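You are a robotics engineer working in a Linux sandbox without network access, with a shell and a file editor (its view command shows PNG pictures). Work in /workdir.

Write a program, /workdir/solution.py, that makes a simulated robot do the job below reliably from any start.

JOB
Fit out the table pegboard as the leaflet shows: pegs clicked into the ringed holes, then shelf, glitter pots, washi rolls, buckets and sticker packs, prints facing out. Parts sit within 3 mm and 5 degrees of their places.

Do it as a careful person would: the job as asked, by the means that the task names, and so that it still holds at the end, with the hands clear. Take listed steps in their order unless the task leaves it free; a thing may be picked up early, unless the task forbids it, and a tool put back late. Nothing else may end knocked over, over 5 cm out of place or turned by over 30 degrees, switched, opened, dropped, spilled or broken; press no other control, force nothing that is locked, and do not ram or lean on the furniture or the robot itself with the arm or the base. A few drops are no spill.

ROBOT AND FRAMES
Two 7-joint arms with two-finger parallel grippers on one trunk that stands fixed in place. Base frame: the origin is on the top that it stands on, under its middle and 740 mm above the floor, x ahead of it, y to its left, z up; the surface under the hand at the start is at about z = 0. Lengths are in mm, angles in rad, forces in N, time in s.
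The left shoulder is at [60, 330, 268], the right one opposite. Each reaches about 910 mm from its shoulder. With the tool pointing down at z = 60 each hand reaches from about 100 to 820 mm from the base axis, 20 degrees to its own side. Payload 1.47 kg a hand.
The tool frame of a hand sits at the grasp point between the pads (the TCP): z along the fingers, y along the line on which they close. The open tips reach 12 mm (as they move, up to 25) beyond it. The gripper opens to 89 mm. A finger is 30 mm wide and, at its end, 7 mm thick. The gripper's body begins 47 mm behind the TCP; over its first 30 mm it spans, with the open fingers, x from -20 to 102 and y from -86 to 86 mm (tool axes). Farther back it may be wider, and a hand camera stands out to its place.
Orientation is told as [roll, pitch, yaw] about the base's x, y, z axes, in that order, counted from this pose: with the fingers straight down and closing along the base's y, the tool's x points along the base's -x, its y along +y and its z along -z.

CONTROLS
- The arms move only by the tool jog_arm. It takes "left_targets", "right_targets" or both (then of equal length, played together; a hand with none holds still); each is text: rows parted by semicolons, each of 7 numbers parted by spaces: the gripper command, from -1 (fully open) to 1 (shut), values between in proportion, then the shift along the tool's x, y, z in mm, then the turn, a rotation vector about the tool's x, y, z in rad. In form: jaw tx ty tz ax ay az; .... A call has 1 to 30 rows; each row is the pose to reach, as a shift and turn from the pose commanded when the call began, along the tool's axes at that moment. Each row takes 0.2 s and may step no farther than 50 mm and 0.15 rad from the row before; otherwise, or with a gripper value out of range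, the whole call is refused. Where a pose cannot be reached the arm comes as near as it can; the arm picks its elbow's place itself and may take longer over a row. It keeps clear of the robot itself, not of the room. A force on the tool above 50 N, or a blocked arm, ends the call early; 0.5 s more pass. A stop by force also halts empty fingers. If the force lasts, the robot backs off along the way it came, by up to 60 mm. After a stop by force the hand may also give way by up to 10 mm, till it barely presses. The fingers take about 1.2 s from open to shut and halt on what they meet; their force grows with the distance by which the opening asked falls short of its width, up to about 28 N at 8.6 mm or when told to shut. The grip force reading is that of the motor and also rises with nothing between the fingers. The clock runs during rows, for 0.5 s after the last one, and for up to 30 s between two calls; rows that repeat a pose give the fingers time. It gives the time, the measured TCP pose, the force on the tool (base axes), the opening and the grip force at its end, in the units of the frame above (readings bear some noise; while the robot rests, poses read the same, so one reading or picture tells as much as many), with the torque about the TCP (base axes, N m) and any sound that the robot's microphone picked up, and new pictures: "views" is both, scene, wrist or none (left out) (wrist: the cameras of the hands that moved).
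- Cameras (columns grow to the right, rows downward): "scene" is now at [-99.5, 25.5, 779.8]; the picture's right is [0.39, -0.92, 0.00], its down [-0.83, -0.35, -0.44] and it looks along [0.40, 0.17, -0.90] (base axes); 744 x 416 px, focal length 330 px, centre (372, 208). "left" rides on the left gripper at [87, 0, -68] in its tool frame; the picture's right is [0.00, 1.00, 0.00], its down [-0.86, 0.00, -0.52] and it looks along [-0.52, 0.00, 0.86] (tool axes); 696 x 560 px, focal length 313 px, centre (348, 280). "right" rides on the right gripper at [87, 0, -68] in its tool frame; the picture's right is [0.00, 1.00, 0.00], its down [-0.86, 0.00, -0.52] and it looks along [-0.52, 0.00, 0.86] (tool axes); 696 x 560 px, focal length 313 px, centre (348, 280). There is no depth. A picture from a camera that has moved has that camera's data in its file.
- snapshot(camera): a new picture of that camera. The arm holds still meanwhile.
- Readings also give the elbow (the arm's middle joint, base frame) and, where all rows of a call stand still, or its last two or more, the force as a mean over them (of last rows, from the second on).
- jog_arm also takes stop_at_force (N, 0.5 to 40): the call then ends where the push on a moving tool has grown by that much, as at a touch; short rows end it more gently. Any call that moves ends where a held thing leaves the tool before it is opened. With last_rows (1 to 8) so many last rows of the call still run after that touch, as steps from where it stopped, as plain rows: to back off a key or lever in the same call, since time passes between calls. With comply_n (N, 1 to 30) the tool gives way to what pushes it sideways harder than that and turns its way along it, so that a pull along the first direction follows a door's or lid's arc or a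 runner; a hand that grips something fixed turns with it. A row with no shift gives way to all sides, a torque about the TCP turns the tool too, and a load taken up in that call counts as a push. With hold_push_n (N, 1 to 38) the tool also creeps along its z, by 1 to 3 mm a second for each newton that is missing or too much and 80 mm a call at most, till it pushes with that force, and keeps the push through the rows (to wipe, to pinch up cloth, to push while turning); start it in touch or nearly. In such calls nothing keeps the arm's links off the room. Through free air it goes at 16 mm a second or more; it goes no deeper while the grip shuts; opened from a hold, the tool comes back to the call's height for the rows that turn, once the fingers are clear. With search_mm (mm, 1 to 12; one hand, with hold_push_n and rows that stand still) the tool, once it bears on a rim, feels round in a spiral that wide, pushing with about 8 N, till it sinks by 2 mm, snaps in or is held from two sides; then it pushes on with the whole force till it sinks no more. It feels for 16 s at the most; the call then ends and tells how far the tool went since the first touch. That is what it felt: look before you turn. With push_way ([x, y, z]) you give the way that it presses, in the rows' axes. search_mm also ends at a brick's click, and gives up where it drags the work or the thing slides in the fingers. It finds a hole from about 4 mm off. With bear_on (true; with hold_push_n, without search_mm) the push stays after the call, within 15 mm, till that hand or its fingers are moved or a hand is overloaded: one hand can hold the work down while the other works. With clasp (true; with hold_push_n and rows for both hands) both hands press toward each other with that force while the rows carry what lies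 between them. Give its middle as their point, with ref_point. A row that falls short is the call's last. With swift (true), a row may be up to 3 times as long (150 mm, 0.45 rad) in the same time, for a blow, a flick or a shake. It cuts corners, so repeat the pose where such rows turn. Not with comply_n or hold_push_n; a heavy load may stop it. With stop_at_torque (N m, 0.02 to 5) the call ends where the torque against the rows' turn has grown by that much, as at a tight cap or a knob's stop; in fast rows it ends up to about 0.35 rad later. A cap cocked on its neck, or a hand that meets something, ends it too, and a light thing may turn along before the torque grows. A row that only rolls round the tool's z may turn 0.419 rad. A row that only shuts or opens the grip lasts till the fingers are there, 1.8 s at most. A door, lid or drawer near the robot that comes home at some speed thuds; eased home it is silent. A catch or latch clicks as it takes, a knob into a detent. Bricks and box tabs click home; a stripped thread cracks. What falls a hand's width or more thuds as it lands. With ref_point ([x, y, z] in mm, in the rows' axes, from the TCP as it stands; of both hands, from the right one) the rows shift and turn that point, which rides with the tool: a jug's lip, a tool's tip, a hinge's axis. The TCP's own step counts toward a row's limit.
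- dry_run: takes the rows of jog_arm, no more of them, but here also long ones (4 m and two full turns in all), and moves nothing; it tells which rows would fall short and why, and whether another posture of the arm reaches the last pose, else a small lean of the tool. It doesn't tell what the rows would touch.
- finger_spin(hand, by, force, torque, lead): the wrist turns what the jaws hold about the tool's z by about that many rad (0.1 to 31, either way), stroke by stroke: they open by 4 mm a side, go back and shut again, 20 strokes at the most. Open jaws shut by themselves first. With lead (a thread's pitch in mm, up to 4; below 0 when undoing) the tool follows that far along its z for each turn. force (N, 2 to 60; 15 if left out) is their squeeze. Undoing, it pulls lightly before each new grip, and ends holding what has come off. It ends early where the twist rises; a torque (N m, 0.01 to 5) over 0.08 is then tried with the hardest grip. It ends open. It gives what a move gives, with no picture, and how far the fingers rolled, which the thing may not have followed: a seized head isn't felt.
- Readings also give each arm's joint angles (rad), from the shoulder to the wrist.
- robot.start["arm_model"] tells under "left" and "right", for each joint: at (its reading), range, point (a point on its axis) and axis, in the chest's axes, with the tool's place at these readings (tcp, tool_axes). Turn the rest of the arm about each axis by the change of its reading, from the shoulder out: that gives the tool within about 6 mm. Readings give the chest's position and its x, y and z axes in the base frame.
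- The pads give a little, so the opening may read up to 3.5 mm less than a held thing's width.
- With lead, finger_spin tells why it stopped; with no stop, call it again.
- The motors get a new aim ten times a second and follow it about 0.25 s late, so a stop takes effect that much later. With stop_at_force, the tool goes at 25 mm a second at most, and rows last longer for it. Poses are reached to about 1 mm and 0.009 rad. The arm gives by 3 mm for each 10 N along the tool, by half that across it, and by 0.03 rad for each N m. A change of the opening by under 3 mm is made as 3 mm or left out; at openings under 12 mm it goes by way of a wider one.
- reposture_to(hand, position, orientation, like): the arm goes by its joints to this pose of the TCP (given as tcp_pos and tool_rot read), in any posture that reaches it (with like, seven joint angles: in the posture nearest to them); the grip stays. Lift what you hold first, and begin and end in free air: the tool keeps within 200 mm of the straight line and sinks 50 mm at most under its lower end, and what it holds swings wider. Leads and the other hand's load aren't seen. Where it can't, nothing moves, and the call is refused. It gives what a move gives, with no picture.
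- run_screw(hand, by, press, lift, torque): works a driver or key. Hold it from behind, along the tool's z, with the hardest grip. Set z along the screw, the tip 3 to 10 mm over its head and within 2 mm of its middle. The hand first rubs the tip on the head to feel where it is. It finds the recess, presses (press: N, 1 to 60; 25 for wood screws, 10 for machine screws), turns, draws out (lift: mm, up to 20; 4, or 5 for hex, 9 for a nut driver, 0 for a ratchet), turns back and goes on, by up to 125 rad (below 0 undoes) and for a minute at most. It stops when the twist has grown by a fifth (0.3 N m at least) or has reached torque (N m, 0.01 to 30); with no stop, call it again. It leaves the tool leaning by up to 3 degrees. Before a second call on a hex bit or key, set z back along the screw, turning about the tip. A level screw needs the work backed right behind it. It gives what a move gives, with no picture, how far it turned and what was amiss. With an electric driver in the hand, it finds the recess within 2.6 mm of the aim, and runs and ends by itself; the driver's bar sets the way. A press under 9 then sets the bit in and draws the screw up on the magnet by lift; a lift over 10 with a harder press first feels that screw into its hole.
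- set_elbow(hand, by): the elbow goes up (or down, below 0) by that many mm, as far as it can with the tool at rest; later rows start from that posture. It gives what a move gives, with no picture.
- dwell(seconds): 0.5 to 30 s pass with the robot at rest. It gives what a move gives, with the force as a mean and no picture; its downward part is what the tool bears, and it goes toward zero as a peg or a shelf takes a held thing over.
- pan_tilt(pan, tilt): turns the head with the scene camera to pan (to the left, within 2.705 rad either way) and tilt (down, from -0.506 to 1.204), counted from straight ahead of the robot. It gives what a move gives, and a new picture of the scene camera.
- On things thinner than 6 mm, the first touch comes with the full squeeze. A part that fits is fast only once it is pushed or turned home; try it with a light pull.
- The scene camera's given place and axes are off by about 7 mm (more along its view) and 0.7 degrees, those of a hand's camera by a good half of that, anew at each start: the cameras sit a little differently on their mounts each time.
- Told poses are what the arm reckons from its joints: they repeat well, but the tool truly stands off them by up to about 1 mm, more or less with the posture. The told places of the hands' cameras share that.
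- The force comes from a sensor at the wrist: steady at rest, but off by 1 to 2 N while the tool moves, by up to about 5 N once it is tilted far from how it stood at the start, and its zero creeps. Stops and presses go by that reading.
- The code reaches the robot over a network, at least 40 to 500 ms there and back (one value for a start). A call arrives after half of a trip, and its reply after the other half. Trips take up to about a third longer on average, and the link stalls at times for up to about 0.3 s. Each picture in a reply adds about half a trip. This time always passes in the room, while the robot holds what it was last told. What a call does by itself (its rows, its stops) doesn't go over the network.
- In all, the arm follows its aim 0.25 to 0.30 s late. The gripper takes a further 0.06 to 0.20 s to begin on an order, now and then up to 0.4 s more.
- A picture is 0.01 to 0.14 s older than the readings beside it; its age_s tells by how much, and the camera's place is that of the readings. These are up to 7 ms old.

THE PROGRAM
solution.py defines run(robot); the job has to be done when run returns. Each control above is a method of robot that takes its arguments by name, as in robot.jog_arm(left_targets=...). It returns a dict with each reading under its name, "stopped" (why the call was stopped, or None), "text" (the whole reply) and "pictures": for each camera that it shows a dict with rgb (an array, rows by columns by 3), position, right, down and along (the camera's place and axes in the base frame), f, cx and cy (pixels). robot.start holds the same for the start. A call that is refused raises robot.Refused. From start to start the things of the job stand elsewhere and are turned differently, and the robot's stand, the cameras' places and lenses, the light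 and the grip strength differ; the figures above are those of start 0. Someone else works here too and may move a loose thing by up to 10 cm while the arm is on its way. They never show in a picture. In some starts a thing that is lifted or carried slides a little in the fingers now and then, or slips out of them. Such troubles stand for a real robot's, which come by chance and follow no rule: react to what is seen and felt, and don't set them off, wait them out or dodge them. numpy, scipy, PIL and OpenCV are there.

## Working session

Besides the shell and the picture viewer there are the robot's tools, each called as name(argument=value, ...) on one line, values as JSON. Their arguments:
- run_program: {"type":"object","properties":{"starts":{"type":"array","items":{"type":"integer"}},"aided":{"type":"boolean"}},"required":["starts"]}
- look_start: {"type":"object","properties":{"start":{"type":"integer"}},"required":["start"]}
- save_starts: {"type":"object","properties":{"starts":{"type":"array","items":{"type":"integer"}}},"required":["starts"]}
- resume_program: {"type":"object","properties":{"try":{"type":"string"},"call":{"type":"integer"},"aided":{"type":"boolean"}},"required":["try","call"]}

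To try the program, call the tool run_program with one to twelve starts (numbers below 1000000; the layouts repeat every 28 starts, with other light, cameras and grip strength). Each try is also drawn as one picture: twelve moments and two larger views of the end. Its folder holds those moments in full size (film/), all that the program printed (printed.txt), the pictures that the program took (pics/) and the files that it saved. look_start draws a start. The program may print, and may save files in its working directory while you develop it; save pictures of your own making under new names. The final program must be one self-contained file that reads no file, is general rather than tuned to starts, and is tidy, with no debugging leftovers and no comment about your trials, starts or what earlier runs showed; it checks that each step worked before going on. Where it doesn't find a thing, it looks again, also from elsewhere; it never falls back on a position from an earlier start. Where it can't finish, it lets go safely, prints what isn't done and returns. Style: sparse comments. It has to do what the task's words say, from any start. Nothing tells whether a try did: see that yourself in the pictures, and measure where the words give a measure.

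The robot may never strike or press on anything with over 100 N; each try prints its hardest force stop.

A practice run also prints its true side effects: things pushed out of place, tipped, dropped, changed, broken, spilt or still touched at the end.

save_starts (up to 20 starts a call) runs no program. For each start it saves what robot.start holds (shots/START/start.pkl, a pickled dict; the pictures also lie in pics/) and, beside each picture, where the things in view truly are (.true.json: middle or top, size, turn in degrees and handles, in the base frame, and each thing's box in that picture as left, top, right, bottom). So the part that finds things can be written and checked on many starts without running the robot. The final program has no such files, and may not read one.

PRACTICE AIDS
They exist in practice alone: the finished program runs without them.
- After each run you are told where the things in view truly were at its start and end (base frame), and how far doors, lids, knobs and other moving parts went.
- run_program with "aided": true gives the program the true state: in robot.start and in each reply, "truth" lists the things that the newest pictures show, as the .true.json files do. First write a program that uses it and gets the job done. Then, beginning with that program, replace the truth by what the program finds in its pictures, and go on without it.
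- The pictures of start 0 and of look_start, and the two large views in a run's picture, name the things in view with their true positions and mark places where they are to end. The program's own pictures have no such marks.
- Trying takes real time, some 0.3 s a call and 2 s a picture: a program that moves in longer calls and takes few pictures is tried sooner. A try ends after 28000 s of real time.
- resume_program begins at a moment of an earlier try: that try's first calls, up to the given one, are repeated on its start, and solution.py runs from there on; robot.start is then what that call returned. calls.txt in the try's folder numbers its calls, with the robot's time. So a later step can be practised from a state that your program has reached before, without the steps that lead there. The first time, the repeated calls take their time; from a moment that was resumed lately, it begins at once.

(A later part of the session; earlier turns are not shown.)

```bash
cd /workdir && cat parts/75_hunt.py parts/80_plan.py
```

```text
# ---------------------------------------------------------------- hunting for a lost part

class Lead(namedtuple("Lead", "merit pose")):
    def __gt__(self, other):
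        return self.merit > other.merit


NO_LEAD = Lead(0.0, None)
MAP_X, MAP_Y = np.arange(-622.0, 160, 4), np.arange(-640.0, 556, 4)
WILD = (3, 2.5, 2, 1.5, 1.1, 0.7)
AROUND = np.arange(-170.0, 171, 2)


class Hunt:
    """Maps where the table shows edges of the part's colour that no known thing accounts for, and tries the part there in all poses."""

    def __init__(self, stock, part, views=()):
        self.stock, self.part, self.views, self.dismissed = stock, part, [], []
        self.random = stock.rig.random
        self.points = apply(stock.eyes.board, np.array(list(itertools.product(MAP_X, MAP_Y, [-LOWEST_ROW]))))
        self.points[:, 2] = stock.floor(self.points) + 8
        self.last_seen = apply(stock.eyes.board, -300 * X) if part.last_seen is None else part.last_seen
        self.odds = 1 / (1 + (norm((self.points - self.last_seen)[:, :2], axis=1) / 300) ** 2)
        self.marks, self.weights, self.shown, self.fresh = np.zeros((4, len(self.points)))
        for view in views:
            self.add(view)

    def blurred(self, values, width):
        return cv2.GaussianBlur(values.reshape(len(MAP_X), -1), (0, 0), width / 4).ravel()

    def add(self, view):
        rig, eye = self.stock.rig, view.pose[:3, 3]
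        distance = norm(self.points - eye, axis=1)
        seen = np.flatnonzero(view.sees(self.points) & (distance < 600))
        free = cast(eye, unit(self.points[seen] - eye), rig.room(["floors"]) + TRUNK + list(COLUMN.values()), 4) - distance[seen]
        self.shown[seen] += (300 / distance[seen]) ** 4 * (free > -25)
        seen = seen[free > 12]
        energy = sum((slope ** 2).sum(2) for slope in view.slopes) / view.level ** 2
        edges = (energy / (energy + 0.06 ** 2)) ** 2 * cv2.dilate(view.tint(self.part.colour), np.ones((5, 5)))
        marks = sample(cv2.GaussianBlur(edges, (0, 0), 1.6), view.pixels(apply(inv(view.pose), self.points[seen])))
        self.marks[seen] += marks * (300 / distance[seen]) ** 2
        self.weights[seen] += (300 / distance[seen]) ** 2
        self.fresh[seen] = 1
        self.views = self.views[-3:] + [view]

    def settler(self, spot):
        """What lets poses near a spot down onto whatever is there."""
        stock, kind, top = self.stock, self.part.kind, spot[2] + 70
        above = [part.name for part in stock.parts if part.hung and part.kind not in (SHELF, POT)]
        origins = np.dstack([*np.meshgrid(spot[0] + AROUND, spot[1] + AROUND, indexing="ij"), np.full((len(AROUND),) * 2, top)])
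        balls = kind.load[::len(kind.load) // 60 + 1]
        radii = np.minimum(balls[:, 3] / 1.2, kind.solids[0][1].min())
        heights = top - cast(origins, -Z, stock.rig.room(("board", "surroundings", *above)))
        heights = cv2.dilate(heights, cv2.getStructuringElement(cv2.MORPH_ELLIPSE, (int(radii.min() / 3) * 2 + 1,) * 2))

        def settle(poses):
            centres = apply(poses, balls[:, :3])
            i, j = (np.searchsorted(AROUND[:-1] + 1, centres[..., axis] - spot[axis]) for axis in (0, 1))
            poses[:, 2, 3] += (heights[i, j] + radii - centres[..., 2]).max(1)
            return poses

        return settle

    def seeds(self, spot, views, count=16000):
        """The likeliest ways in which the part may lie near a spot: let down much as it would rest, or leaning anyhow."""
        kind, colour, random = self.part.kind, self.part.colour, self.random
        settle, views, size = self.settler(spot), [view.softened() for view in views], norm(kind.load[:, :3], axis=1).max()

        def ground(poses):
            low = apply(poses, kind.edges[::5, :3])[..., 2].min(1) - spot[2]
            poses[:, 2, 3] += np.clip(low, -10, 18) - low
            return poses

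        for slants, lower, rounds in (((0, 0, 0.15, 0.4), settle, (1.6, 1.1, 0.7)), ((3,), ground, WILD)):
            poses = np.array(kind.falls)[random.integers(len(kind.falls), size=count)]
            tilts = random.normal(0, 1, (count, 3)) * (1, 1, 0) * random.choice(slants, (count, 1))
            poses[:, :3, :3] = Rotation.from_rotvec(tilts).as_matrix() @ about(2, random.uniform(0, 2 * np.pi, count)) @ poses[:, :3, :3]
            poses[:, :3, 3] = spot + random.normal(0, 10 + 0.35 * size, (count, 3))
            poses = poses[np.argsort(-likeness(kind, colour, lower(poses), views, False))[:count // 4]]
            for scale in rounds:
                poses = lower(jitter(poses[np.argsort(-likeness(kind, colour, poses, views))[:int(100 + 80 * scale)]], FALLEN * scale, 7, random))
            yield poses

    def suspicion(self, pose, views):
        """Rims and ledges look much like a peg, but were there from the start; they pass for a pack's edges only from one side."""
        stock, kind, hiders = self.stock, self.part.kind, self.stock.hiders(self.part)
        if kind is PEG:
            views = [view for view in stock.first_views if view.sees(pose[None, :3, 3])[0] and norm((view.pose - pose)[:3, 3]) < 560]
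            return max(np.sqrt(outline_score(PEG, pose[None], views, hiders)[0]) - 0.27, 0) if views else 0.05
        if kind is PACK:
            *_, second, best = sorted([0, *(outline_score(PACK, pose[None], [view], hiders)[0] for view in views)])
            points = apply(pose, PACK.edges[:, :3])
            return 0.16 * max(0.75 - second / (best + 0.01), 0) + 0.015 * np.clip(np.median(stock.floor(points) - points[:, 2]) - 2, 0, 10)
        return 0

    def search(self, spot, views):
        """The best lead near a spot. Known things of the part's colour count for little, save the block, on which a peg may lie."""
        stock, part, hiders = self.stock, self.part, self.stock.hiders(self.part)
        alike = [solid for thing in (*stock.trays, *stock.parts) if thing.colour == part.colour
                 for solid in stock.rig.solids.get(thing.name, ())[:4 if part.kind is PEG and thing is stock.peg_tray else None]]
        views = sorted((view for view in views if view.sees(spot[None])[0]), key=lambda v: norm(v.pose[:3, 3] - spot) + 300 * v.covered(spot, hiders))
        if not views:
            return NO_LEAD
        views, standing = views[:3], stock.seeds(part, spot, 50)
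        standing = standing[norm(standing[:, :2, 3] - spot[:2], axis=1) < 110]
        wary = [view.wary(part.colour, alike) for view in views]
        matches = [match for seeds in self.seeds(spot, wary) for match in stock.matches(part, seeds, wary, 2)]
        if matches:
            matches += stock.matches(part, jitter(max(matches, key=lambda match: match[0])[2][None], FALLEN * (3, 3, 3, 1, 1, 1), 1500, self.random), wary, 1)
        matches = [(likely - self.suspicion(pose, views), seen, pose) for likely, seen, pose in matches]
        matches += stock.matches(part, standing, [view.wary(part.colour) for view in views], 1)
        return max((Lead(likely * min(seen / 0.8, 1) ** 0.3 - 0.03 * sum(norm(pose[:3, 3] - p) < 15 for p in part.doubted), pose)
                    for likely, seen, pose in matches), default=NO_LEAD)

    def leads(self, count=3):
        """Tries the most marked spots of those that were shown since the last time."""
        strength = self.blurred(self.marks / (self.weights + 0.25), 14) * np.sqrt(self.odds) * (self.blurred(self.fresh, 10) > 0.2)
        self.fresh[:], spots = 0, []
        while len(spots) < count:
            for spot in self.dismissed + spots:
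                strength[norm(self.points - spot, axis=1) < 55] = 0
            if strength.max() < 0.02:
                break
            spots.append(self.points[strength.argmax()])
        return [self.search(spot, self.views) for spot in spots]

    def look(self, target, elevations, distance, unlike=()):
        view = self.stock.eyes.look_from(target, elevations, distance, unlike=unlike)
        if view:
            self.add(view)
        return [view] if view else []

    def verify(self, spot):
        """Looks closely from two sides."""
        stock, part = self.stock, self.part
        views = self.look(spot, (70, 85, 55, 40, 25), 230)
        views += self.look(spot, (50, 65, 35, 22), 230, views)
        stock.review(views, True)
        self.dismissed.append(spot)
        lead = self.search(spot, views)
        if lead.merit < part.kind.sure - 0.04:
            return NO_LEAD
        likely = likeness(part.kind, part.colour, lead.pose[None], views, True, stock.hiders(part))[0]
        return Lead(lead.merit, stock.levelled(part, likely, lead.pose, views))

    def run(self):
        """The part's pose, or None. A pack, which is easily mistaken, is taken early only where it shows clearly."""
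        stock, part, leads, closer_looks, best = self.stock, self.part, [], 0, NO_LEAD
        if part.kind is POT and stock.shelf.hung and norm(self.last_seen - stock.shelf.pose[:3, 3]) < 130:
            middle = apply(stock.shelf.pose, 25 * Z)
            self.look(middle, (50, 35), 260, self.look(middle, (50, 35), 260))
            leads += [self.search(apply(stock.shelf.pose, (x, 0, 25)), self.views) for x in (-60, 0, 60)]
        below = self.points[(norm(self.points - self.last_seen, axis=1) + 1e3 * (self.points[:, 0] > stock.eyes.board[0, 3] - 80)).argmin()]
        views = self.look(below, (80, 88, 68, 55), 330)
        views += self.look(below, (50, 40, 62), 330, views)
        stock.review(views)
        leads.append(self.search(below, views))
        if part.kind is PEG and stock.peg_tray.pose is not None:
            leads.append(self.search(apply(stock.peg_tray.pose @ BLOCK, 30 * Z), views))
        for look in range(9):
            leads += self.leads()
            bar = 0.74 - 0.05 * look if part.kind is PACK else 0
            while closer_looks < 3 + look // 2 and best.merit <= bar:
                lead = max((lead for lead in leads if lead.merit and all(norm(lead.pose[:3, 3] - spot) > 25 for spot in self.dismissed)), default=NO_LEAD)
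                if lead.merit < part.kind.sure - 0.025 * look:
                    break
                closer_looks += 1
                best = max(best, self.verify(lead.pose[:3, 3]))
            if best.merit > bar:
                break
            target = self.points[self.blurred(self.odds * np.exp(-3 * self.shown), 70).argmax()]
            self.look(target, (65, 80, 50, 35, 20), 330)
            self.shown += norm(self.points - target, axis=1) < 110
        return best.pose



# ---------------------------------------------------------------- choosing hands and grasps

Plan = namedtuple("Plan", "cost hand grasp move")
Meeting = namedtuple("Meeting", "cost give take grasp")
APPROACH, WITHDRAW, MARGIN, BRUSH, LEEWAY = 75.0, 70.0, 0.8, -2.0, 3.0
PASSED_ON = (PEG, SHELF, PACK)
MEETING_POSES = np.array([shift((x, y, 240)) @ spin @ T for x in (300, 370) for y in both(0, 90) for spin in spins(12)
                          for T in (np.eye(4), OVER, ON_SIDE, inv(ON_SIDE), turn(X * np.pi / 2), turn(-X * np.pi / 2))])
TIPTOES = np.array([tiptoe(spin @ turn(Y * tilt * DEG) @ DOWN @ roll) for spin in spins(16) for tilt in (15, 32, 46, 58) for roll in spins(4)])


def back(T, distance):
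    return T @ shift(-distance * Z)


class Planner:
    """Finds how a part gets from where it is to its place: in one hand, by passing it on, or by setting it down."""

    def __init__(self, rig, stock):
        self.rig, self.stock = rig, stock
        self.failed = []

    def parked(self, hand):
        return self.rig.barred(hand, self.rig.joints(hand) if self.rig.parked(hand) else PARK[hand], hand_balls(FULL_OPEN))

    def costs(self, hand, paths):
        """Paths like those that failed come last, and are given up in the end."""
        failures = np.zeros(len(paths))
        for failed_hand, T in self.failed:
            alike = (norm(paths[:, :, :3, 3] - T[:3, 3], axis=2) < 15) & ((paths[:, :, :3, :3] * T[:3, :3]).sum((2, 3)) > 2.85)
            failures += alike.any(1) * (failed_hand == hand)
        return np.where(failures < 4, 2.0 * failures, np.inf)

    def pick_paths(self, part, grasp, pose=None):
        """Paths that go to a part and lift it, or draw it out from under the board and what hangs on it."""
        kind, pose = part.kind, part.kind.squared(part.pose if pose is None else pose)
        away = kind.lift * (pose[:3, 2] * np.sign(pose[2, 2]) if abs(pose[2, 2]) > (0.85 if kind is PEG else 0.95) else Z)
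        overhead = self.rig.solids["board"] + [solid for other in self.stock.parts if other.hung for solid in self.rig.solids[other.name]]
        roofed = cast(apply(pose, kind.edges[:, :3]), Z, overhead, 4).min() < kind.lift
        return np.array([[back(T, APPROACH), T, back(T, APPROACH) if roofed else shift(away) @ T] for T in pose @ kind.twins @ grasp.pose])

    def place_paths(self, part, grasp):
        board = self.stock.eyes.board[:3, :3]
        tools = self.stock.goal(part) @ part.kind.lean @ part.kind.twins @ grasp.pose
        return np.array([[shift(board @ offset) @ T for offset in part.kind.entry] + [T, back(T, WITHDRAW)] for T in tools])

    def mend_paths(self, part, grasp):
        """Paths that take hold of a part on the board and raise it, or that press on a peg's end."""
        places = self.place_paths(part, grasp)
        if part.kind is PEG:
            return places[:, :2]
        tools = part.pose @ part.kind.lean @ part.kind.twins @ grasp.pose
        raised = shift(part.kind.entry[-1][2] * Z)
        return np.array([[back(T, APPROACH), T, raised @ T, *place[-3:]] for T, place in zip(tools, places)])

    def move(self, hand, part, grasp, paths, near=None, margin=MARGIN):
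        return self.rig.choose(hand, paths, hand_balls(grasp.gape), margin, [part.name], near, self.costs(hand, paths), self.parked(OTHER[hand]))

    def ranked(self, part, paths_of, ways, margin=MARGIN):
        """Of some (cost, hand, grasp), those whose paths may do, the likeliest first."""
        rated = []
        for cost, hand, grasp in ways:
            paths = paths_of(part, grasp)
            guess = self.rig.rate(hand, paths, hand_balls(grasp.gape), margin, [part.name], costs=self.costs(hand, paths))[1].min()
            rated.append((cost + guess, hand, grasp))
        return sorted((way for way in rated if np.isfinite(way[0])), key=lambda way: way[0])

    def plans(self, part, paths_of, ways, count, margin=MARGIN):
        """So many of them that do, each with its move."""
        plans = (Plan(cost, hand, grasp, self.move(hand, part, grasp, paths_of(part, grasp), None, margin))
                 for cost, hand, grasp in self.ranked(part, paths_of, ways, margin))
        return itertools.islice((plan for plan in plans if plan.move), count)

    @staticmethod
    def ways(grasps):
        return [(grasp.cost, hand, grasp) for hand in HANDS for grasp in grasps]

    def placers(self, part):
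        return self.ranked(part, self.place_paths, self.ways(part.kind.grasps))

    def placing(self, hand, part, grasp, near=None):
        return self.move(hand, part, grasp, self.place_paths(part, grasp), near) if grasp.cost < MAKESHIFT else None

    def mending(self, part):
        plans = self.plans(part, self.mend_paths, self.ways(PRESSES if part.kind is PEG else part.kind.grasps), 4)
        return min(plans, key=lambda plan: plan.move.cost + plan.grasp.cost, default=None)

    def direct(self, part, pose, placers):
        best = None
        for guess, hand, grasp, pick in self.plans(part, partial(self.pick_paths, pose=pose), placers, 12):
            if best and guess > best.cost - 0.3:
                break
            place = self.placing(hand, part, grasp, pick.last)
            if place and (best is None or pick.cost + place.cost + grasp.cost < best.cost):
                best = Plan(pick.cost + place.cost + grasp.cost, hand, grasp, pick)
        return best

    def meeting(self, hand, part, grasp, placers):
        """Where and how the other hand can take the part over."""
        rig, taker, pairs = self.rig, OTHER[hand], []

        def swept(T, grasp):
            return [placed(back(T, d), hand_balls(grasp.gape if d else grasp.width)) for d in (0, 0.1, 28, 60)]

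        held = swept(grasp.pose, grasp)
        for cost, _, wanted in (way for way in placers if way[1] == taker):
            for T in part.kind.twins @ wanted.pose:
                taking = swept(T, wanted)
                room = min(ball_gap(np.vstack(held), taking[0]), ball_gap(held[0], np.vstack(taking)))
                if room > 4:
                    pairs.append((cost + max(14 - room, 0) / 5, wanted._replace(pose=T)))
        holding = np.vstack([hand_balls(grasp.gape), placed(inv(grasp.pose), part.kind.load)])
        for cost, wanted in sorted(pairs, key=lambda pair: pair[0])[:6]:
            tools = {hand: MEETING_POSES @ grasp.pose, taker: MEETING_POSES @ wanted.pose}
            awkward = sum(norm(T[:, :3, 3] - 247 * T[:, :3, 2] - SHOULDER[h], axis=1) / 200 + 2 * np.maximum(T[:, 2, 2] + 0.2, 0) for h, T in tools.items())
            easy = np.argsort(awkward + 0.8 * (MEETING_POSES[:, 2, 2] < 0.9))[:60]
            gives = np.array([[T, back(T, WITHDRAW)] for T in tools[hand][easy]])
            takes = np.array([[back(T, APPROACH), T] for T in tools[taker][easy]])
            guess = (rig.rate(hand, gives, holding, 25, [part.name], costs=self.costs(hand, gives))[1]
                     + rig.rate(taker, takes, hand_balls(wanted.gape), 25, [part.name], costs=self.costs(taker, takes))[1])
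            for n in np.argsort(guess)[:min(4, np.isfinite(guess).sum())]:
                give = rig.choose(hand, gives[n:n + 1], holding, 25, [part.name], other=self.parked(taker))
                take = give and rig.choose(taker, takes[n:n + 1], hand_balls(wanted.gape), 25, [part.name],
                                           other=rig.barred(hand, give.first, NO_LOAD))
                if take and self.placing(taker, part, wanted, take.last):
                    return Meeting(cost + give.cost + take.cost, give, take, wanted)
        return None

    def onward(self, part, pose, placers):
        """A pick from which the part goes to its place without being set down."""
        plan = self.direct(part, pose, placers)
        if plan or part.kind not in PASSED_ON:
            return plan
        takers = {hand for _, hand, _ in placers}
        givers = [way for way in self.ways(part.kind.grasps + part.kind.pinches * (part.kind is PACK)) if OTHER[way[1]] in takers]
        plans = self.plans(part, partial(self.pick_paths, pose=pose), givers, 8)
        return next((plan for plan in plans if self.meeting(plan.hand, part, plan.grasp, placers)), None)

    def staging(self, hand, part, grasp, placers=None):
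        """A move that sets the part down on a free spot; with placers, on one from which it can go on."""
        stock, kind = self.stock, part.kind
        rests = [shift(LEEWAY * Z) @ rest for rest in kind.stands]
        rests = [rest for rest in rests if clearance(placed(rest @ kind.twins @ grasp.pose, hand_balls(grasp.gape)), [TABLE]).max() > 0.4]
        if not rests:
            return None
        spots = stock.spots(30)
        spots = spots[(spots[:, 0] > 150) & (spots[:, 0] < stock.eyes.board[0, 3] - 130)]
        spots[:, 2] = stock.floor(spots)
        poses = np.array([shift(spot) @ rest for spot in spots for rest in rests])
        room = clearance(placed(poses, kind.load), self.rig.room(("floors", part.name)))
        far = np.max([norm(poses[:, :2, 3] - SHOULDER[h][:2], axis=1) for h in HANDS], 0)
        far += 2 * np.maximum(260 - np.min([norm(poses[:, :2, 3] - SHOULDER[h][:2], axis=1) for h in HANDS], 0), 0)
        order = np.argsort(far / 100 + np.maximum(55 - room, 0) / 12 + 1.5 * (poses[:, 2, 2] < 0.9) + 1e3 * (room < 14))[:(room >= 14).sum()]
        dead_ends = 0
        for _ in range(40):
            if not len(order) or dead_ends > 6:
                break
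            pose = poses[order[0]]
            put = self.move(hand, part, grasp, self.pick_paths(part, grasp, pose)[:, ::-1])
            if put and (placers is None or self.onward(part, shift(-LEEWAY * Z) @ pose, placers)):
                return put
            alike = (norm(poses[order, :3, 3] - pose[:3, 3], axis=1) < 70) & ((poses[order, :3, :3] * pose[:3, :3]).sum((1, 2)) > 2.6)
            order, dead_ends = order[~alike], dead_ends + bool(put)
        return None

    def relay(self, hand, part, grasp, placers):
        """A meeting or a move to a free spot, for a part that this hand can't place."""
        ways = [partial(self.staging, hand, part, grasp, placers), partial(self.meeting, hand, part, grasp, placers)]
        return next(filter(None, (way() for way in (ways[::-1] if part.kind in PASSED_ON else ways))), None)

    def fetching(self, part):
        """How to pick the part up; at a pinch the fingers may brush its neighbours."""
        placers = self.placers(part)
        plan = self.onward(part, part.pose, placers)
        if plan or not placers:
            return plan
        makeshifts = []
        for margin in (MARGIN, BRUSH):
            for plan in self.plans(part, self.pick_paths, self.ways(part.kind.grasps + part.kind.pinches), 4, margin):
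                if self.relay(plan.hand, part, plan.grasp, placers):
                    return plan
                makeshifts.append(plan)
        return next((plan for plan in makeshifts if self.staging(plan.hand, part, plan.grasp)), None)

    def sliding(self, part):
        """For a part that no pinch gets at: a move that lays the shut fingers on its top, a little behind, and draws it into the open."""
        balls, solids = placed(part.pose, part.kind.load * (1, 1, 1, 1 / 1.2)), self.rig.room(("floors", part.name))
        slides = np.array([0 * Z, *(way * distance for way in ring_of(16) for distance in (25, 50, 85))])
        swept = np.array([[placed(shift(slide * s + 2 * Z), balls) for s in np.linspace(0, 1, 7)] for slide in slides])
        room = clearance(swept, solids)
        above = clearance(columns(part.pose[:3, 3] + slides + 75 * Z, 0)[:, None], solids + list(COLUMN.values()))
        gain = np.where(room.min(1) > min(room[0, 0], 0) - 1, np.minimum(above, 70) + np.minimum(room[:, -1], 15) - norm(slides, axis=1) / 10, -np.inf)
        tops = balls[balls[:, 2] + balls[:, 3] > (balls[:, 2] + balls[:, 3]).max() - 4]
        tops = tops[[(tops[:, :3] @ way).argmax() for way in ring_of(6)]]
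        for slide in slides[np.argsort(-gain)[:min((gain > gain[0] + 5).sum(), 8)]]:
            spots = np.unique(tops[:, :3] + tops[:, 3:] * (0.8 * Z - 0.6 * unit(slide)), axis=0)
            paths = np.array([[back(T, APPROACH), T, shift(slide) @ T, back(shift(slide) @ T, 40)] for spot in spots for T in shift(spot) @ TIPTOES])
            moves = [self.rig.choose(hand, paths, hand_balls(0), MARGIN, [part.name], None, self.costs(hand, paths), self.parked(OTHER[hand])) for hand in HANDS]
            if any(moves):
                return min(filter(None, moves), key=lambda move: move.cost)
        return None
```

```bash
cd /workdir && cat parts/90_job.py
```

```text
# ---------------------------------------------------------------- the job

Hold = namedtuple("Hold", "hand part grasp")
STEADY = np.array([1.5, 0.8, 1.5, 0.01, 0.02, 0.01])
SLIDING = np.array([4, 0.5, 4, 0.012, 0.12, 0.012])
HANGING = np.array([4, 1.5, 1.5, 0.05, 0.05, 0.07])
TIPPED = np.array([7, 7, 3, 0.3, 0.3, 1.5])
TOUCH, SQUEEZE, CLICK, PRESS = 6.0, 12.0, 18.0, 26.0
PECKS = np.vstack([0 * Z, 1.6 * ring_of(6), 3.0 * ring_of(12)])
THREADS = [0 * Y, 2.5 * Y, -2.5 * Y, 2.5 * Z, -2.5 * Z]


class Job:
    def __init__(self, robot):
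        self.rig = Rig(robot)
        self.eyes = Eyes(self.rig)
        self.stock = Stock(self.rig, self.eyes)
        self.planner = Planner(self.rig, self.stock)
        self.hold = None

    # ---- holding

    def keep(self, hand, part, grasp):
        self.hold = Hold(hand, part, grasp)
        self.rig.load[hand] = placed(inv(grasp.pose), part.kind.load)
        part.socket, part.hung, part.fallen = None, False, False
        self.stock.note(part, None)

    def held_pose(self):
        return self.rig.tool(self.hold.hand) @ inv(self.hold.grasp.pose)

    def grips(self, hand, grasp):
        return max(grasp.width - 4.5, 0.8) < self.rig.opening(hand) < grasp.width + 3.5

    def assure(self):
        if not self.grips(self.hold.hand, self.hold.grasp):
            raise Trouble("it slipped out of the fingers")

    def let_go(self):
        self.assure()
        hand, part, grasp = self.hold
        self.stock.note(part, self.held_pose())
        self.rig.jog(hand, opening=grasp.gape, rest=3)
        self.hold, self.rig.load[hand] = None, NO_LOAD

    def lose(self, part, position):
        part.last_seen, part.socket, part.doubted = position, None, []
        part.fallen, part.hung, part.done = True, False, False
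        self.stock.note(part, None)

    def recover(self):
        """After a trouble: a part that has left the fingers is on its place, if it was near, or else on the table."""
        self.rig.call("dwell", seconds=1.0)
        if self.hold and not self.grips(self.hold.hand, self.hold.grasp):
            (hand, part, _), pose = self.hold, self.held_pose()
            self.hold, self.rig.load[hand] = None, NO_LOAD
            self.lose(part, pose[:3, 3])
            if gap(pose, self.stock.goal(part))[0] < 45:
                part.hung, part.fallen = True, False
                self.stock.note(part, self.stock.goal(part))

    # ---- going up to things

    def fail(self, hand, T, why):
        self.planner.failed.append((hand, T))
        raise Trouble(why)

    def approach(self, move, opening=None, alone=True):
        if alone:
            self.rig.make_way(move.hand)
        if opening is not None:
            self.rig.jog(move.hand, opening=opening)
        try:
            self.rig.travel(move.hand, move.first, move.path[0])
        except Trouble as trouble:
            self.fail(move.hand, move.path[0], str(trouble))

    def clear_for(self, hand, part, grasp, path, margin=-0.5):
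        """Makes sure that the hand can go along a path, if need be by parking the other."""
        rig, balls = self.rig, hand_balls(grasp.gape)
        if rig.hand_room(line(path), balls, [part.name]).min() < margin:
            raise Trouble("the way to it is not clear")
        if not rig.can_follow(hand, path, balls):
            rig.park(OTHER[hand])
        if not rig.can_follow(hand, path, balls, -6):
            self.fail(hand, path[0], "the arm can't follow")

    def feel(self, hand, path, force=TOUCH):
        """Goes along a path and tells whether something stopped it; the last bit is a move of its own, which makes it exact."""
        *way, before, end = [self.rig.tool(hand), *path]
        nearly = blend(end, before, min(4 / (gap(before, end)[0] + 0.1), 0.5))
        legs = [*way, before, nearly][1:], [end]
        return any(self.rig.jog(hand, leg, step=12, rest=1, stop_at_force=force) for leg in legs) or gap(self.rig.tool(hand), end)[0] > 3

    def seize(self, hand, grasp, before, at):
        rig = self.rig
        if not self.feel(hand, [blend(at, before, 0.66), at]) or gap(rig.tool(hand), at)[0] < 3:
            rig.jog(hand, opening=grasp.width - SQUEEZE, rest=3)
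            if self.grips(hand, grasp):
                return
        rig.jog(hand, opening=grasp.gape, rest=2)
        rig.jog(hand, [before], step=15)
        self.fail(hand, at, "the fingers missed it")

    # ---- looking at the work

    def watch(self, hand, part, pose, twice=True):
        """Views of a part at the fingers by this hand and the other; and what takes true poses to those this arm tells."""
        solids = self.rig.room(("floors", "surroundings", part.name))
        points = apply(pose, part.kind.edges[::len(part.kind.edges) // 12, :3])
        views = [self.eyes.view(hand), twice and self.eyes.look_across(hand, points, solids)]
        views = list(filter(None, views))
        errors = [self.eyes.anchor(view, self.stock.hiders(part) + part.kind.at(pose)) for view in views]
        return views, errors[0]

    def measure(self, views, error):
        """Finds how the part lies in the fingers."""
        self.assure()
        hand, part, grasp = self.hold
        tool, swing = inv(error) @ self.rig.tool(hand), 1 if part.misses or part.kind in (PEG, SHELF, PACK) else 0.25
        spreads = STEADY, SLIDING * (1, 1, 1, 1, swing, 1), SLIDING * (3, 1, 3, 1, 2 * swing, 1)
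        hiders = self.stock.hiders() + self.rig.solids["board"]
        pose = retrace(part.kind, part.colour, tool @ inv(grasp.pose), views, spreads, tool, hiders)
        if part.kind is SHELF:
            fits = [(likeness(SHELF, part.colour, pose[None], views, True, hiders)[0] + 0.1, pose)]
            fits += [relocate(SHELF, part.colour, pose @ shift(x * X), views, SLIDING * (2, 1, 2, 1, 1, 1), tool, hiders) for x in both(30, 60)]
            pose = max(fits, key=lambda found: found[0])[1]
        self.keep(hand, part, grasp._replace(pose=inv(pose) @ tool))

    def slid(self, view, error):
        hand, part, grasp = self.hold
        tool = inv(error) @ self.rig.tool(hand)
        pose = fit(part.kind, tool @ inv(grasp.pose), [view], SLIDING / 8, tool, (1.5, 1, 0.8))
        likely, other = relocate(part.kind, part.colour, pose, [view], SLIDING, tool)
        distance, angle = gap(part.kind.aligned(other, pose), pose)
        return distance > 2.5 or angle > 3 * DEG or likely > likeness(part.kind, part.colour, pose[None], [view])[0] + 0.08

    def examine(self):
        """Looks at the held part, a peg only where in doubt; returns what takes true poses to those that the arm tells."""
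        hand, part, _ = self.hold
        if part.kind is PEG and not part.misses:
            (view,), error = self.watch(hand, part, self.held_pose(), False)
            if not self.slid(view, error):
                return error
        views, error = self.watch(hand, part, self.held_pose())
        self.measure(views, error)
        if part.kind is POT:
            shelf, hiders = self.stock.shelf, self.stock.hiders(self.stock.shelf) + POT.at(self.held_pose())
            seen = fit(SHELF, shelf.pose, views, (1, 1, 0.3, 0.004, 0.004, 0.004), shelf.pose, (2, 1.2, 0.8), hiders)
            self.stock.note(shelf, seen)
        return error

    def check(self, part, views):
        """Finds a part on the board and judges whether it is in its place; False where it is not to be seen."""
        stock, goal = self.stock, self.stock.goal(part)
        likely, pose = relocate(part.kind, part.colour, part.pose, views, HANGING, self.eyes.board, stock.hiders(part))
        part.done = False
        if likely < part.kind.sure - 0.15:
            return False
        if part.kind is POT and relocate(POT, part.colour, goal @ ON_SIDE, views, TIPPED, solids=stock.hiders(part), count=2500)[0] > likely + 0.04:
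            return False
        stock.note(part, part.kind.aligned(pose, goal))
        miss, angle = (part.pose - goal)[:3, 3] @ self.eyes.board[:3, :3], gap(part.pose, goal)[1]
        limits, turned = ((4, 4, 3), 6) if part.kind is POT else ((2.1, 3, 3), 3.4) if part.mends < 2 else ((2.8, 3, 3), 4.6)
        part.done, part.trouble = (abs(miss) < limits).all() and angle < turned * DEG, "it is off its place"
        return True

    # ---- the steps

    def pick(self, part, plan):
        rig, stock, hand, grasp = self.rig, self.stock, plan.hand, plan.grasp
        self.approach(plan.move, grasp.gape)
        views = list(filter(None, [self.eyes.view(hand), part.socket is None and self.eyes.look_beside(hand)]))
        if not stock.confirm(part, views):
            stock.doubt(part)
            stock.seek(part)
            raise Trouble("it was not where it had been")
        stock.review(views, part.fallen)
        before, at, lifted = path = self.planner.pick_paths(part, grasp)[plan.move.index]
        self.clear_for(hand, part, grasp, path, BRUSH - 1 if part.fallen else -0.5)
        stock.doubt(part)
        self.seize(hand, grasp, before, at)
        self.keep(hand, part, grasp)
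        if rig.jog(hand, [blend(at, lifted, 0.3)], step=4) or rig.jog(hand, [lifted], step=15):
            raise Trouble(rig.now["stopped"])

    def slide(self, part, move):
        rig, hand, (before, start, end, _) = self.rig, move.hand, move.path
        self.approach(move, 0)
        self.planner.failed.append((hand, start))
        self.lose(part, (part.pose + end - start)[:3, 3])
        part.slides += 1
        self.feel(hand, [blend(start, before, 0.4), shift(3 * Z) @ start], 4)
        tool = rig.tool(hand)
        if gap(tool, start)[0] < 9:
            rig.jog(hand, [tool] * 5 + [shift((end - start)[:3, 3]) @ tool], step=4, hold_push_n=4, push_way=(-tool[2, :3]).tolist())
            rig.jog(hand, [shift(5 * Z) @ rig.tool(hand)], step=4)
        self.feel(hand, [back(rig.tool(hand), 40)])

    def place(self, move):
        hand, part, _ = self.hold
        self.approach(move)
        path = self.examine() @ self.planner.place_paths(part, self.hold.grasp)[move.index]
        distance, angle = gap(path[0], self.rig.tool(hand))
        if distance < 12 and angle < 8 * DEG:
            self.put_on(path)

    def put_on(self, path):
        rig, (hand, part, grasp) = self.rig, self.hold
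        self.clear_for(hand, part, grasp, path)
        clicks = rig.clicks
        {PEG: self.seat, POT: self.peck}.get(part.kind, self.thread)(hand, *path[:-1])
        self.let_go()
        self.stock.note(part, self.stock.goal(part))
        part.hung = True
        rig.jog(hand, [back(rig.tool(hand), WITHDRAW)], step=12)
        if part.kind is PEG:
            part.done, part.trouble = rig.clicks > clicks, "it has not clicked in"
        else:
            self.check(part, self.watch(hand, part, part.pose)[0])

    def back_out(self, hand, path, why):
        self.assure()
        self.hold.part.misses += 1
        self.rig.jog(hand, path, step=8)
        raise Trouble(why)

    def push(self, hand, force):
        """Pushes straight at the board and lets up. The arm yields aslant; a side force from that would jam a peg."""
        rig, inward, tool = self.rig, self.eyes.board[:3, 0], self.rig.tool(hand)
        way = unit(give(hand, rig.joints(hand), force * inward) + 3 * inward)
        rig.jog(hand, rest=15, hold_push_n=force * way @ inward, push_way=(way @ tool[:3, :3]).tolist())
        reached = rig.tool(hand)
        rig.jog(hand, [shift(give(hand, rig.joints(hand), rig.force(hand))) @ reached], step=3, rest=2)
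        return reached

    def seat(self, hand, before, goal):
        rig, inward, clicks = self.rig, self.eyes.board[:3, 0], self.rig.clicks
        self.feel(hand, [before, shift(-inward * 21) @ goal])
        self.assure()
        rig.jog(hand, rest=3, hold_push_n=CLICK, search_mm=4, push_way=(inward @ goal[:3, :3]).tolist())
        if rig.clicks == clicks and (goal - rig.tool(hand))[:3, 3] @ inward < 10:
            self.push(hand, CLICK + 2)
        if rig.clicks == clicks:
            part = self.hold.part
            part.misses += 1
            error = self.examine()
            short = (inv(error) @ self.held_pose() - self.stock.goal(part))[:3, 3] @ self.eyes.board[:3, :3]
            if short[0] < -11 or norm(short[1:]) > 4:
                self.back_out(hand, [shift(-inward * 30) @ rig.tool(hand)], "the hole was not found")

    def peck(self, hand, *path):
        """Tries spots round the goal till the pot sinks into its recess."""
        rig, (*entry, goal), heights = self.rig, path, []

        def lower(offset):
            aim, raised = shift(offset) @ goal, shift(10 * Z) @ rig.tool(hand)
            rig.jog(hand, [raised, shift((raised - aim)[2, 3] * Z) @ aim], step=4, rest=1)
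            rig.jog(hand, [shift(-10 * Z) @ aim], step=2, rest=1, stop_at_force=2.5)
            self.assure()
            return (rig.tool(hand) - goal)[2, 3]

        for offset in PECKS if not self.feel(hand, entry) else ():
            heights.append(lower(offset))
            if heights[0] < 2.5 or heights[-1] < max(heights) - 7:
                return
            if heights[-1] > min(heights) + 7 and lower(PECKS[np.argmin(heights)]) < max(heights) - 7:
                return
        self.back_out(hand, [shift(20 * Z) @ rig.tool(hand)], "the recess was not found")

    def thread(self, hand, *path):
        """Takes the part in over its peg and lowers it."""
        *entry, goal = path
        for offset in THREADS:
            way = [shift(self.eyes.board[:3, :3] @ offset) @ T for T in entry]
            if not self.feel(hand, way):
                self.feel(hand, [goal], 4)
                return
            self.assure()
            self.rig.jog(hand, way[:1], step=8)
        self.back_out(hand, entry[:1], "it does not go over the peg")

    def press(self, part, plan):
        """Pushes a peg home with the shut fingers."""
        rig, hand, inward, clicks = self.rig, plan.hand, self.eyes.board[:3, 0], self.rig.clicks
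        self.approach(plan.move, 0)
        before, home = self.watch(hand, part, part.pose, False)[1] @ plan.move.path
        part.mends += 1
        touched = self.feel(hand, [before, shift(inward * 4) @ home])
        if touched:
            depth = (self.push(hand, PRESS + 3 * min(part.mends, 3)) - home)[:3, 3] @ inward
            part.done = rig.clicks > clicks or part.mends > 1 and depth > -2
        rig.jog(hand, [before], step=12)
        if not touched:
            self.lose(part, part.pose[:3, 3])

    def mend(self, part, plan):
        """Looks closely at a part on the board, and sets it right where it is off."""
        hand, grasp = plan.hand, plan.grasp
        self.approach(plan.move, grasp.gape)
        views, error = self.watch(hand, part, part.pose)
        if not self.check(part, views):
            return self.lose(part, part.pose[:3, 3])
        if not part.done:
            part.mends += 1
            before, at, raised, *_ = path = error @ self.planner.mend_paths(part, grasp)[plan.move.index]
            self.clear_for(hand, part, grasp, path)
            self.seize(hand, grasp, before, at)
            self.keep(hand, part, grasp)
            self.feel(hand, [raised])
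            self.put_on(self.examine() @ self.planner.place_paths(part, self.hold.grasp)[plan.move.index][-3:])

    def hand_over(self, meeting):
        rig, (giver, part, _) = self.rig, self.hold
        taker = OTHER[giver]
        self.approach(meeting.give)
        self.approach(meeting.take, meeting.grasp.gape, alone=False)
        self.measure([self.eyes.view(hand) for hand in HANDS], np.eye(4))
        at = self.held_pose() @ meeting.grasp.pose
        self.seize(taker, meeting.grasp, back(at, APPROACH), at)
        rig.jog(giver, opening=self.hold.grasp.gape, rest=3)
        rig.load[giver] = NO_LOAD
        self.keep(taker, part, meeting.grasp)
        rig.jog(giver, [back(rig.tool(giver), WITHDRAW)], step=15)

    def set_down(self, move):
        hand, part, grasp = self.hold
        self.approach(move)
        at = self.examine() @ move.path[1] @ inv(grasp.pose) @ self.hold.grasp.pose
        self.feel(hand, [shift(30 * Z) @ at, shift(-(LEEWAY + 4) * Z) @ at], 4)
        self.let_go()
        part.fallen = True
        self.rig.jog(hand, [back(self.rig.tool(hand), APPROACH)], step=15)

    def carry_on(self):
        planner, (hand, part, grasp) = self.planner, self.hold
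        move = planner.placing(hand, part, grasp)
        if move:
            return self.place(move)
        move = planner.relay(hand, part, grasp, planner.placers(part)) or planner.staging(hand, part, grasp)
        if not move:
            raise Trouble("no way to take it on")
        return (self.hand_over if isinstance(move, Meeting) else self.set_down)(move)

    def advance(self, part):
        """Takes the part one step nearer to its place."""
        if self.hold:
            return self.carry_on()
        if part.pose is None:
            return self.stock.seek(part)
        plan = self.planner.mending(part) if part.hung else self.planner.fetching(part)
        if not plan and not part.hung:
            self.stock.seek(part)
            plan = self.planner.fetching(part)
            move = not plan and part.slides < 5 and self.planner.sliding(part)
            if move:
                return self.slide(part, move)
        if not plan:
            raise Impasse("the hands can't get at it")
        return (self.pick if not part.hung else self.press if part.kind is PEG else self.mend)(part, plan)

    def put_away(self):
        """Frees the hand: the part goes on a free spot, or else straight down."""
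        for careful in (True, True, False):
            if self.hold is None:
                return
            try:
                move = careful and self.planner.staging(*self.hold)
                if move:
                    self.set_down(move)
                elif not careful:
                    hand, height = self.hold.hand, self.held_pose()[2, 3]
                    self.feel(hand, [shift(-height * Z) @ self.rig.tool(hand)])
                    self.hold.part.fallen = True
                    self.let_go()
                    self.rig.jog(hand, [shift(height * Z) @ self.rig.tool(hand)])
            except Trouble:
                self.recover()

    def work_on(self, part, patient):
        enough = min(part.troubles + 5, 15)
        for _ in range(16):
            if part.done or part.troubles >= enough or patient and self.stock.hemmed_in(part):
                break
            try:
                self.advance(part)
            except Trouble as trouble:
                part.troubles, part.trouble = part.troubles + 1, str(trouble)
                self.recover()
                if isinstance(trouble, Impasse):
                    break
        self.put_away()

    def fit_out(self):
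        for kind, patient in itertools.product((PEG, SHELF, POT, ROLL, BUCKET, PACK), (True, False, False)):
            for part in self.stock.of(kind):
                if all(need.hung for need in part.needs):
                    self.work_on(part, patient)

    def inspect(self):
        """Looks over both halves of the board; what seems amiss is no longer taken as done."""
        stock, eyes = self.stock, self.eyes
        for column in (1, 5):
            target = apply(eyes.board, hole(column, 1.4) - 30 * X)
            views = list(filter(None, (eyes.look_from(target, (24, 12, 38), 330, (a, a - 15, a + 15)) for a in (150, 210))))
            for view in views:
                eyes.anchor(view, stock.hiders())
            for part in stock.parts:
                if views and part.done and part.kind is not PEG and abs(part.pose[1, 3] - target[1]) < 2 * PITCH:
                    part.mends = max(part.mends, 2)
                    self.check(part, views)


def run(robot):
    job = Job(robot)
    try:
        job.stock.survey()
        job.fit_out()
        job.inspect()
        job.fit_out()
        for hand in HANDS:
            job.rig.make_way(hand)
    except Trouble as trouble:
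        print(f"Stopped: {trouble}.")
    for part in job.stock.parts:
        if not part.done:
            print(f"Not done: {part.name} ({part.trouble}).")
```

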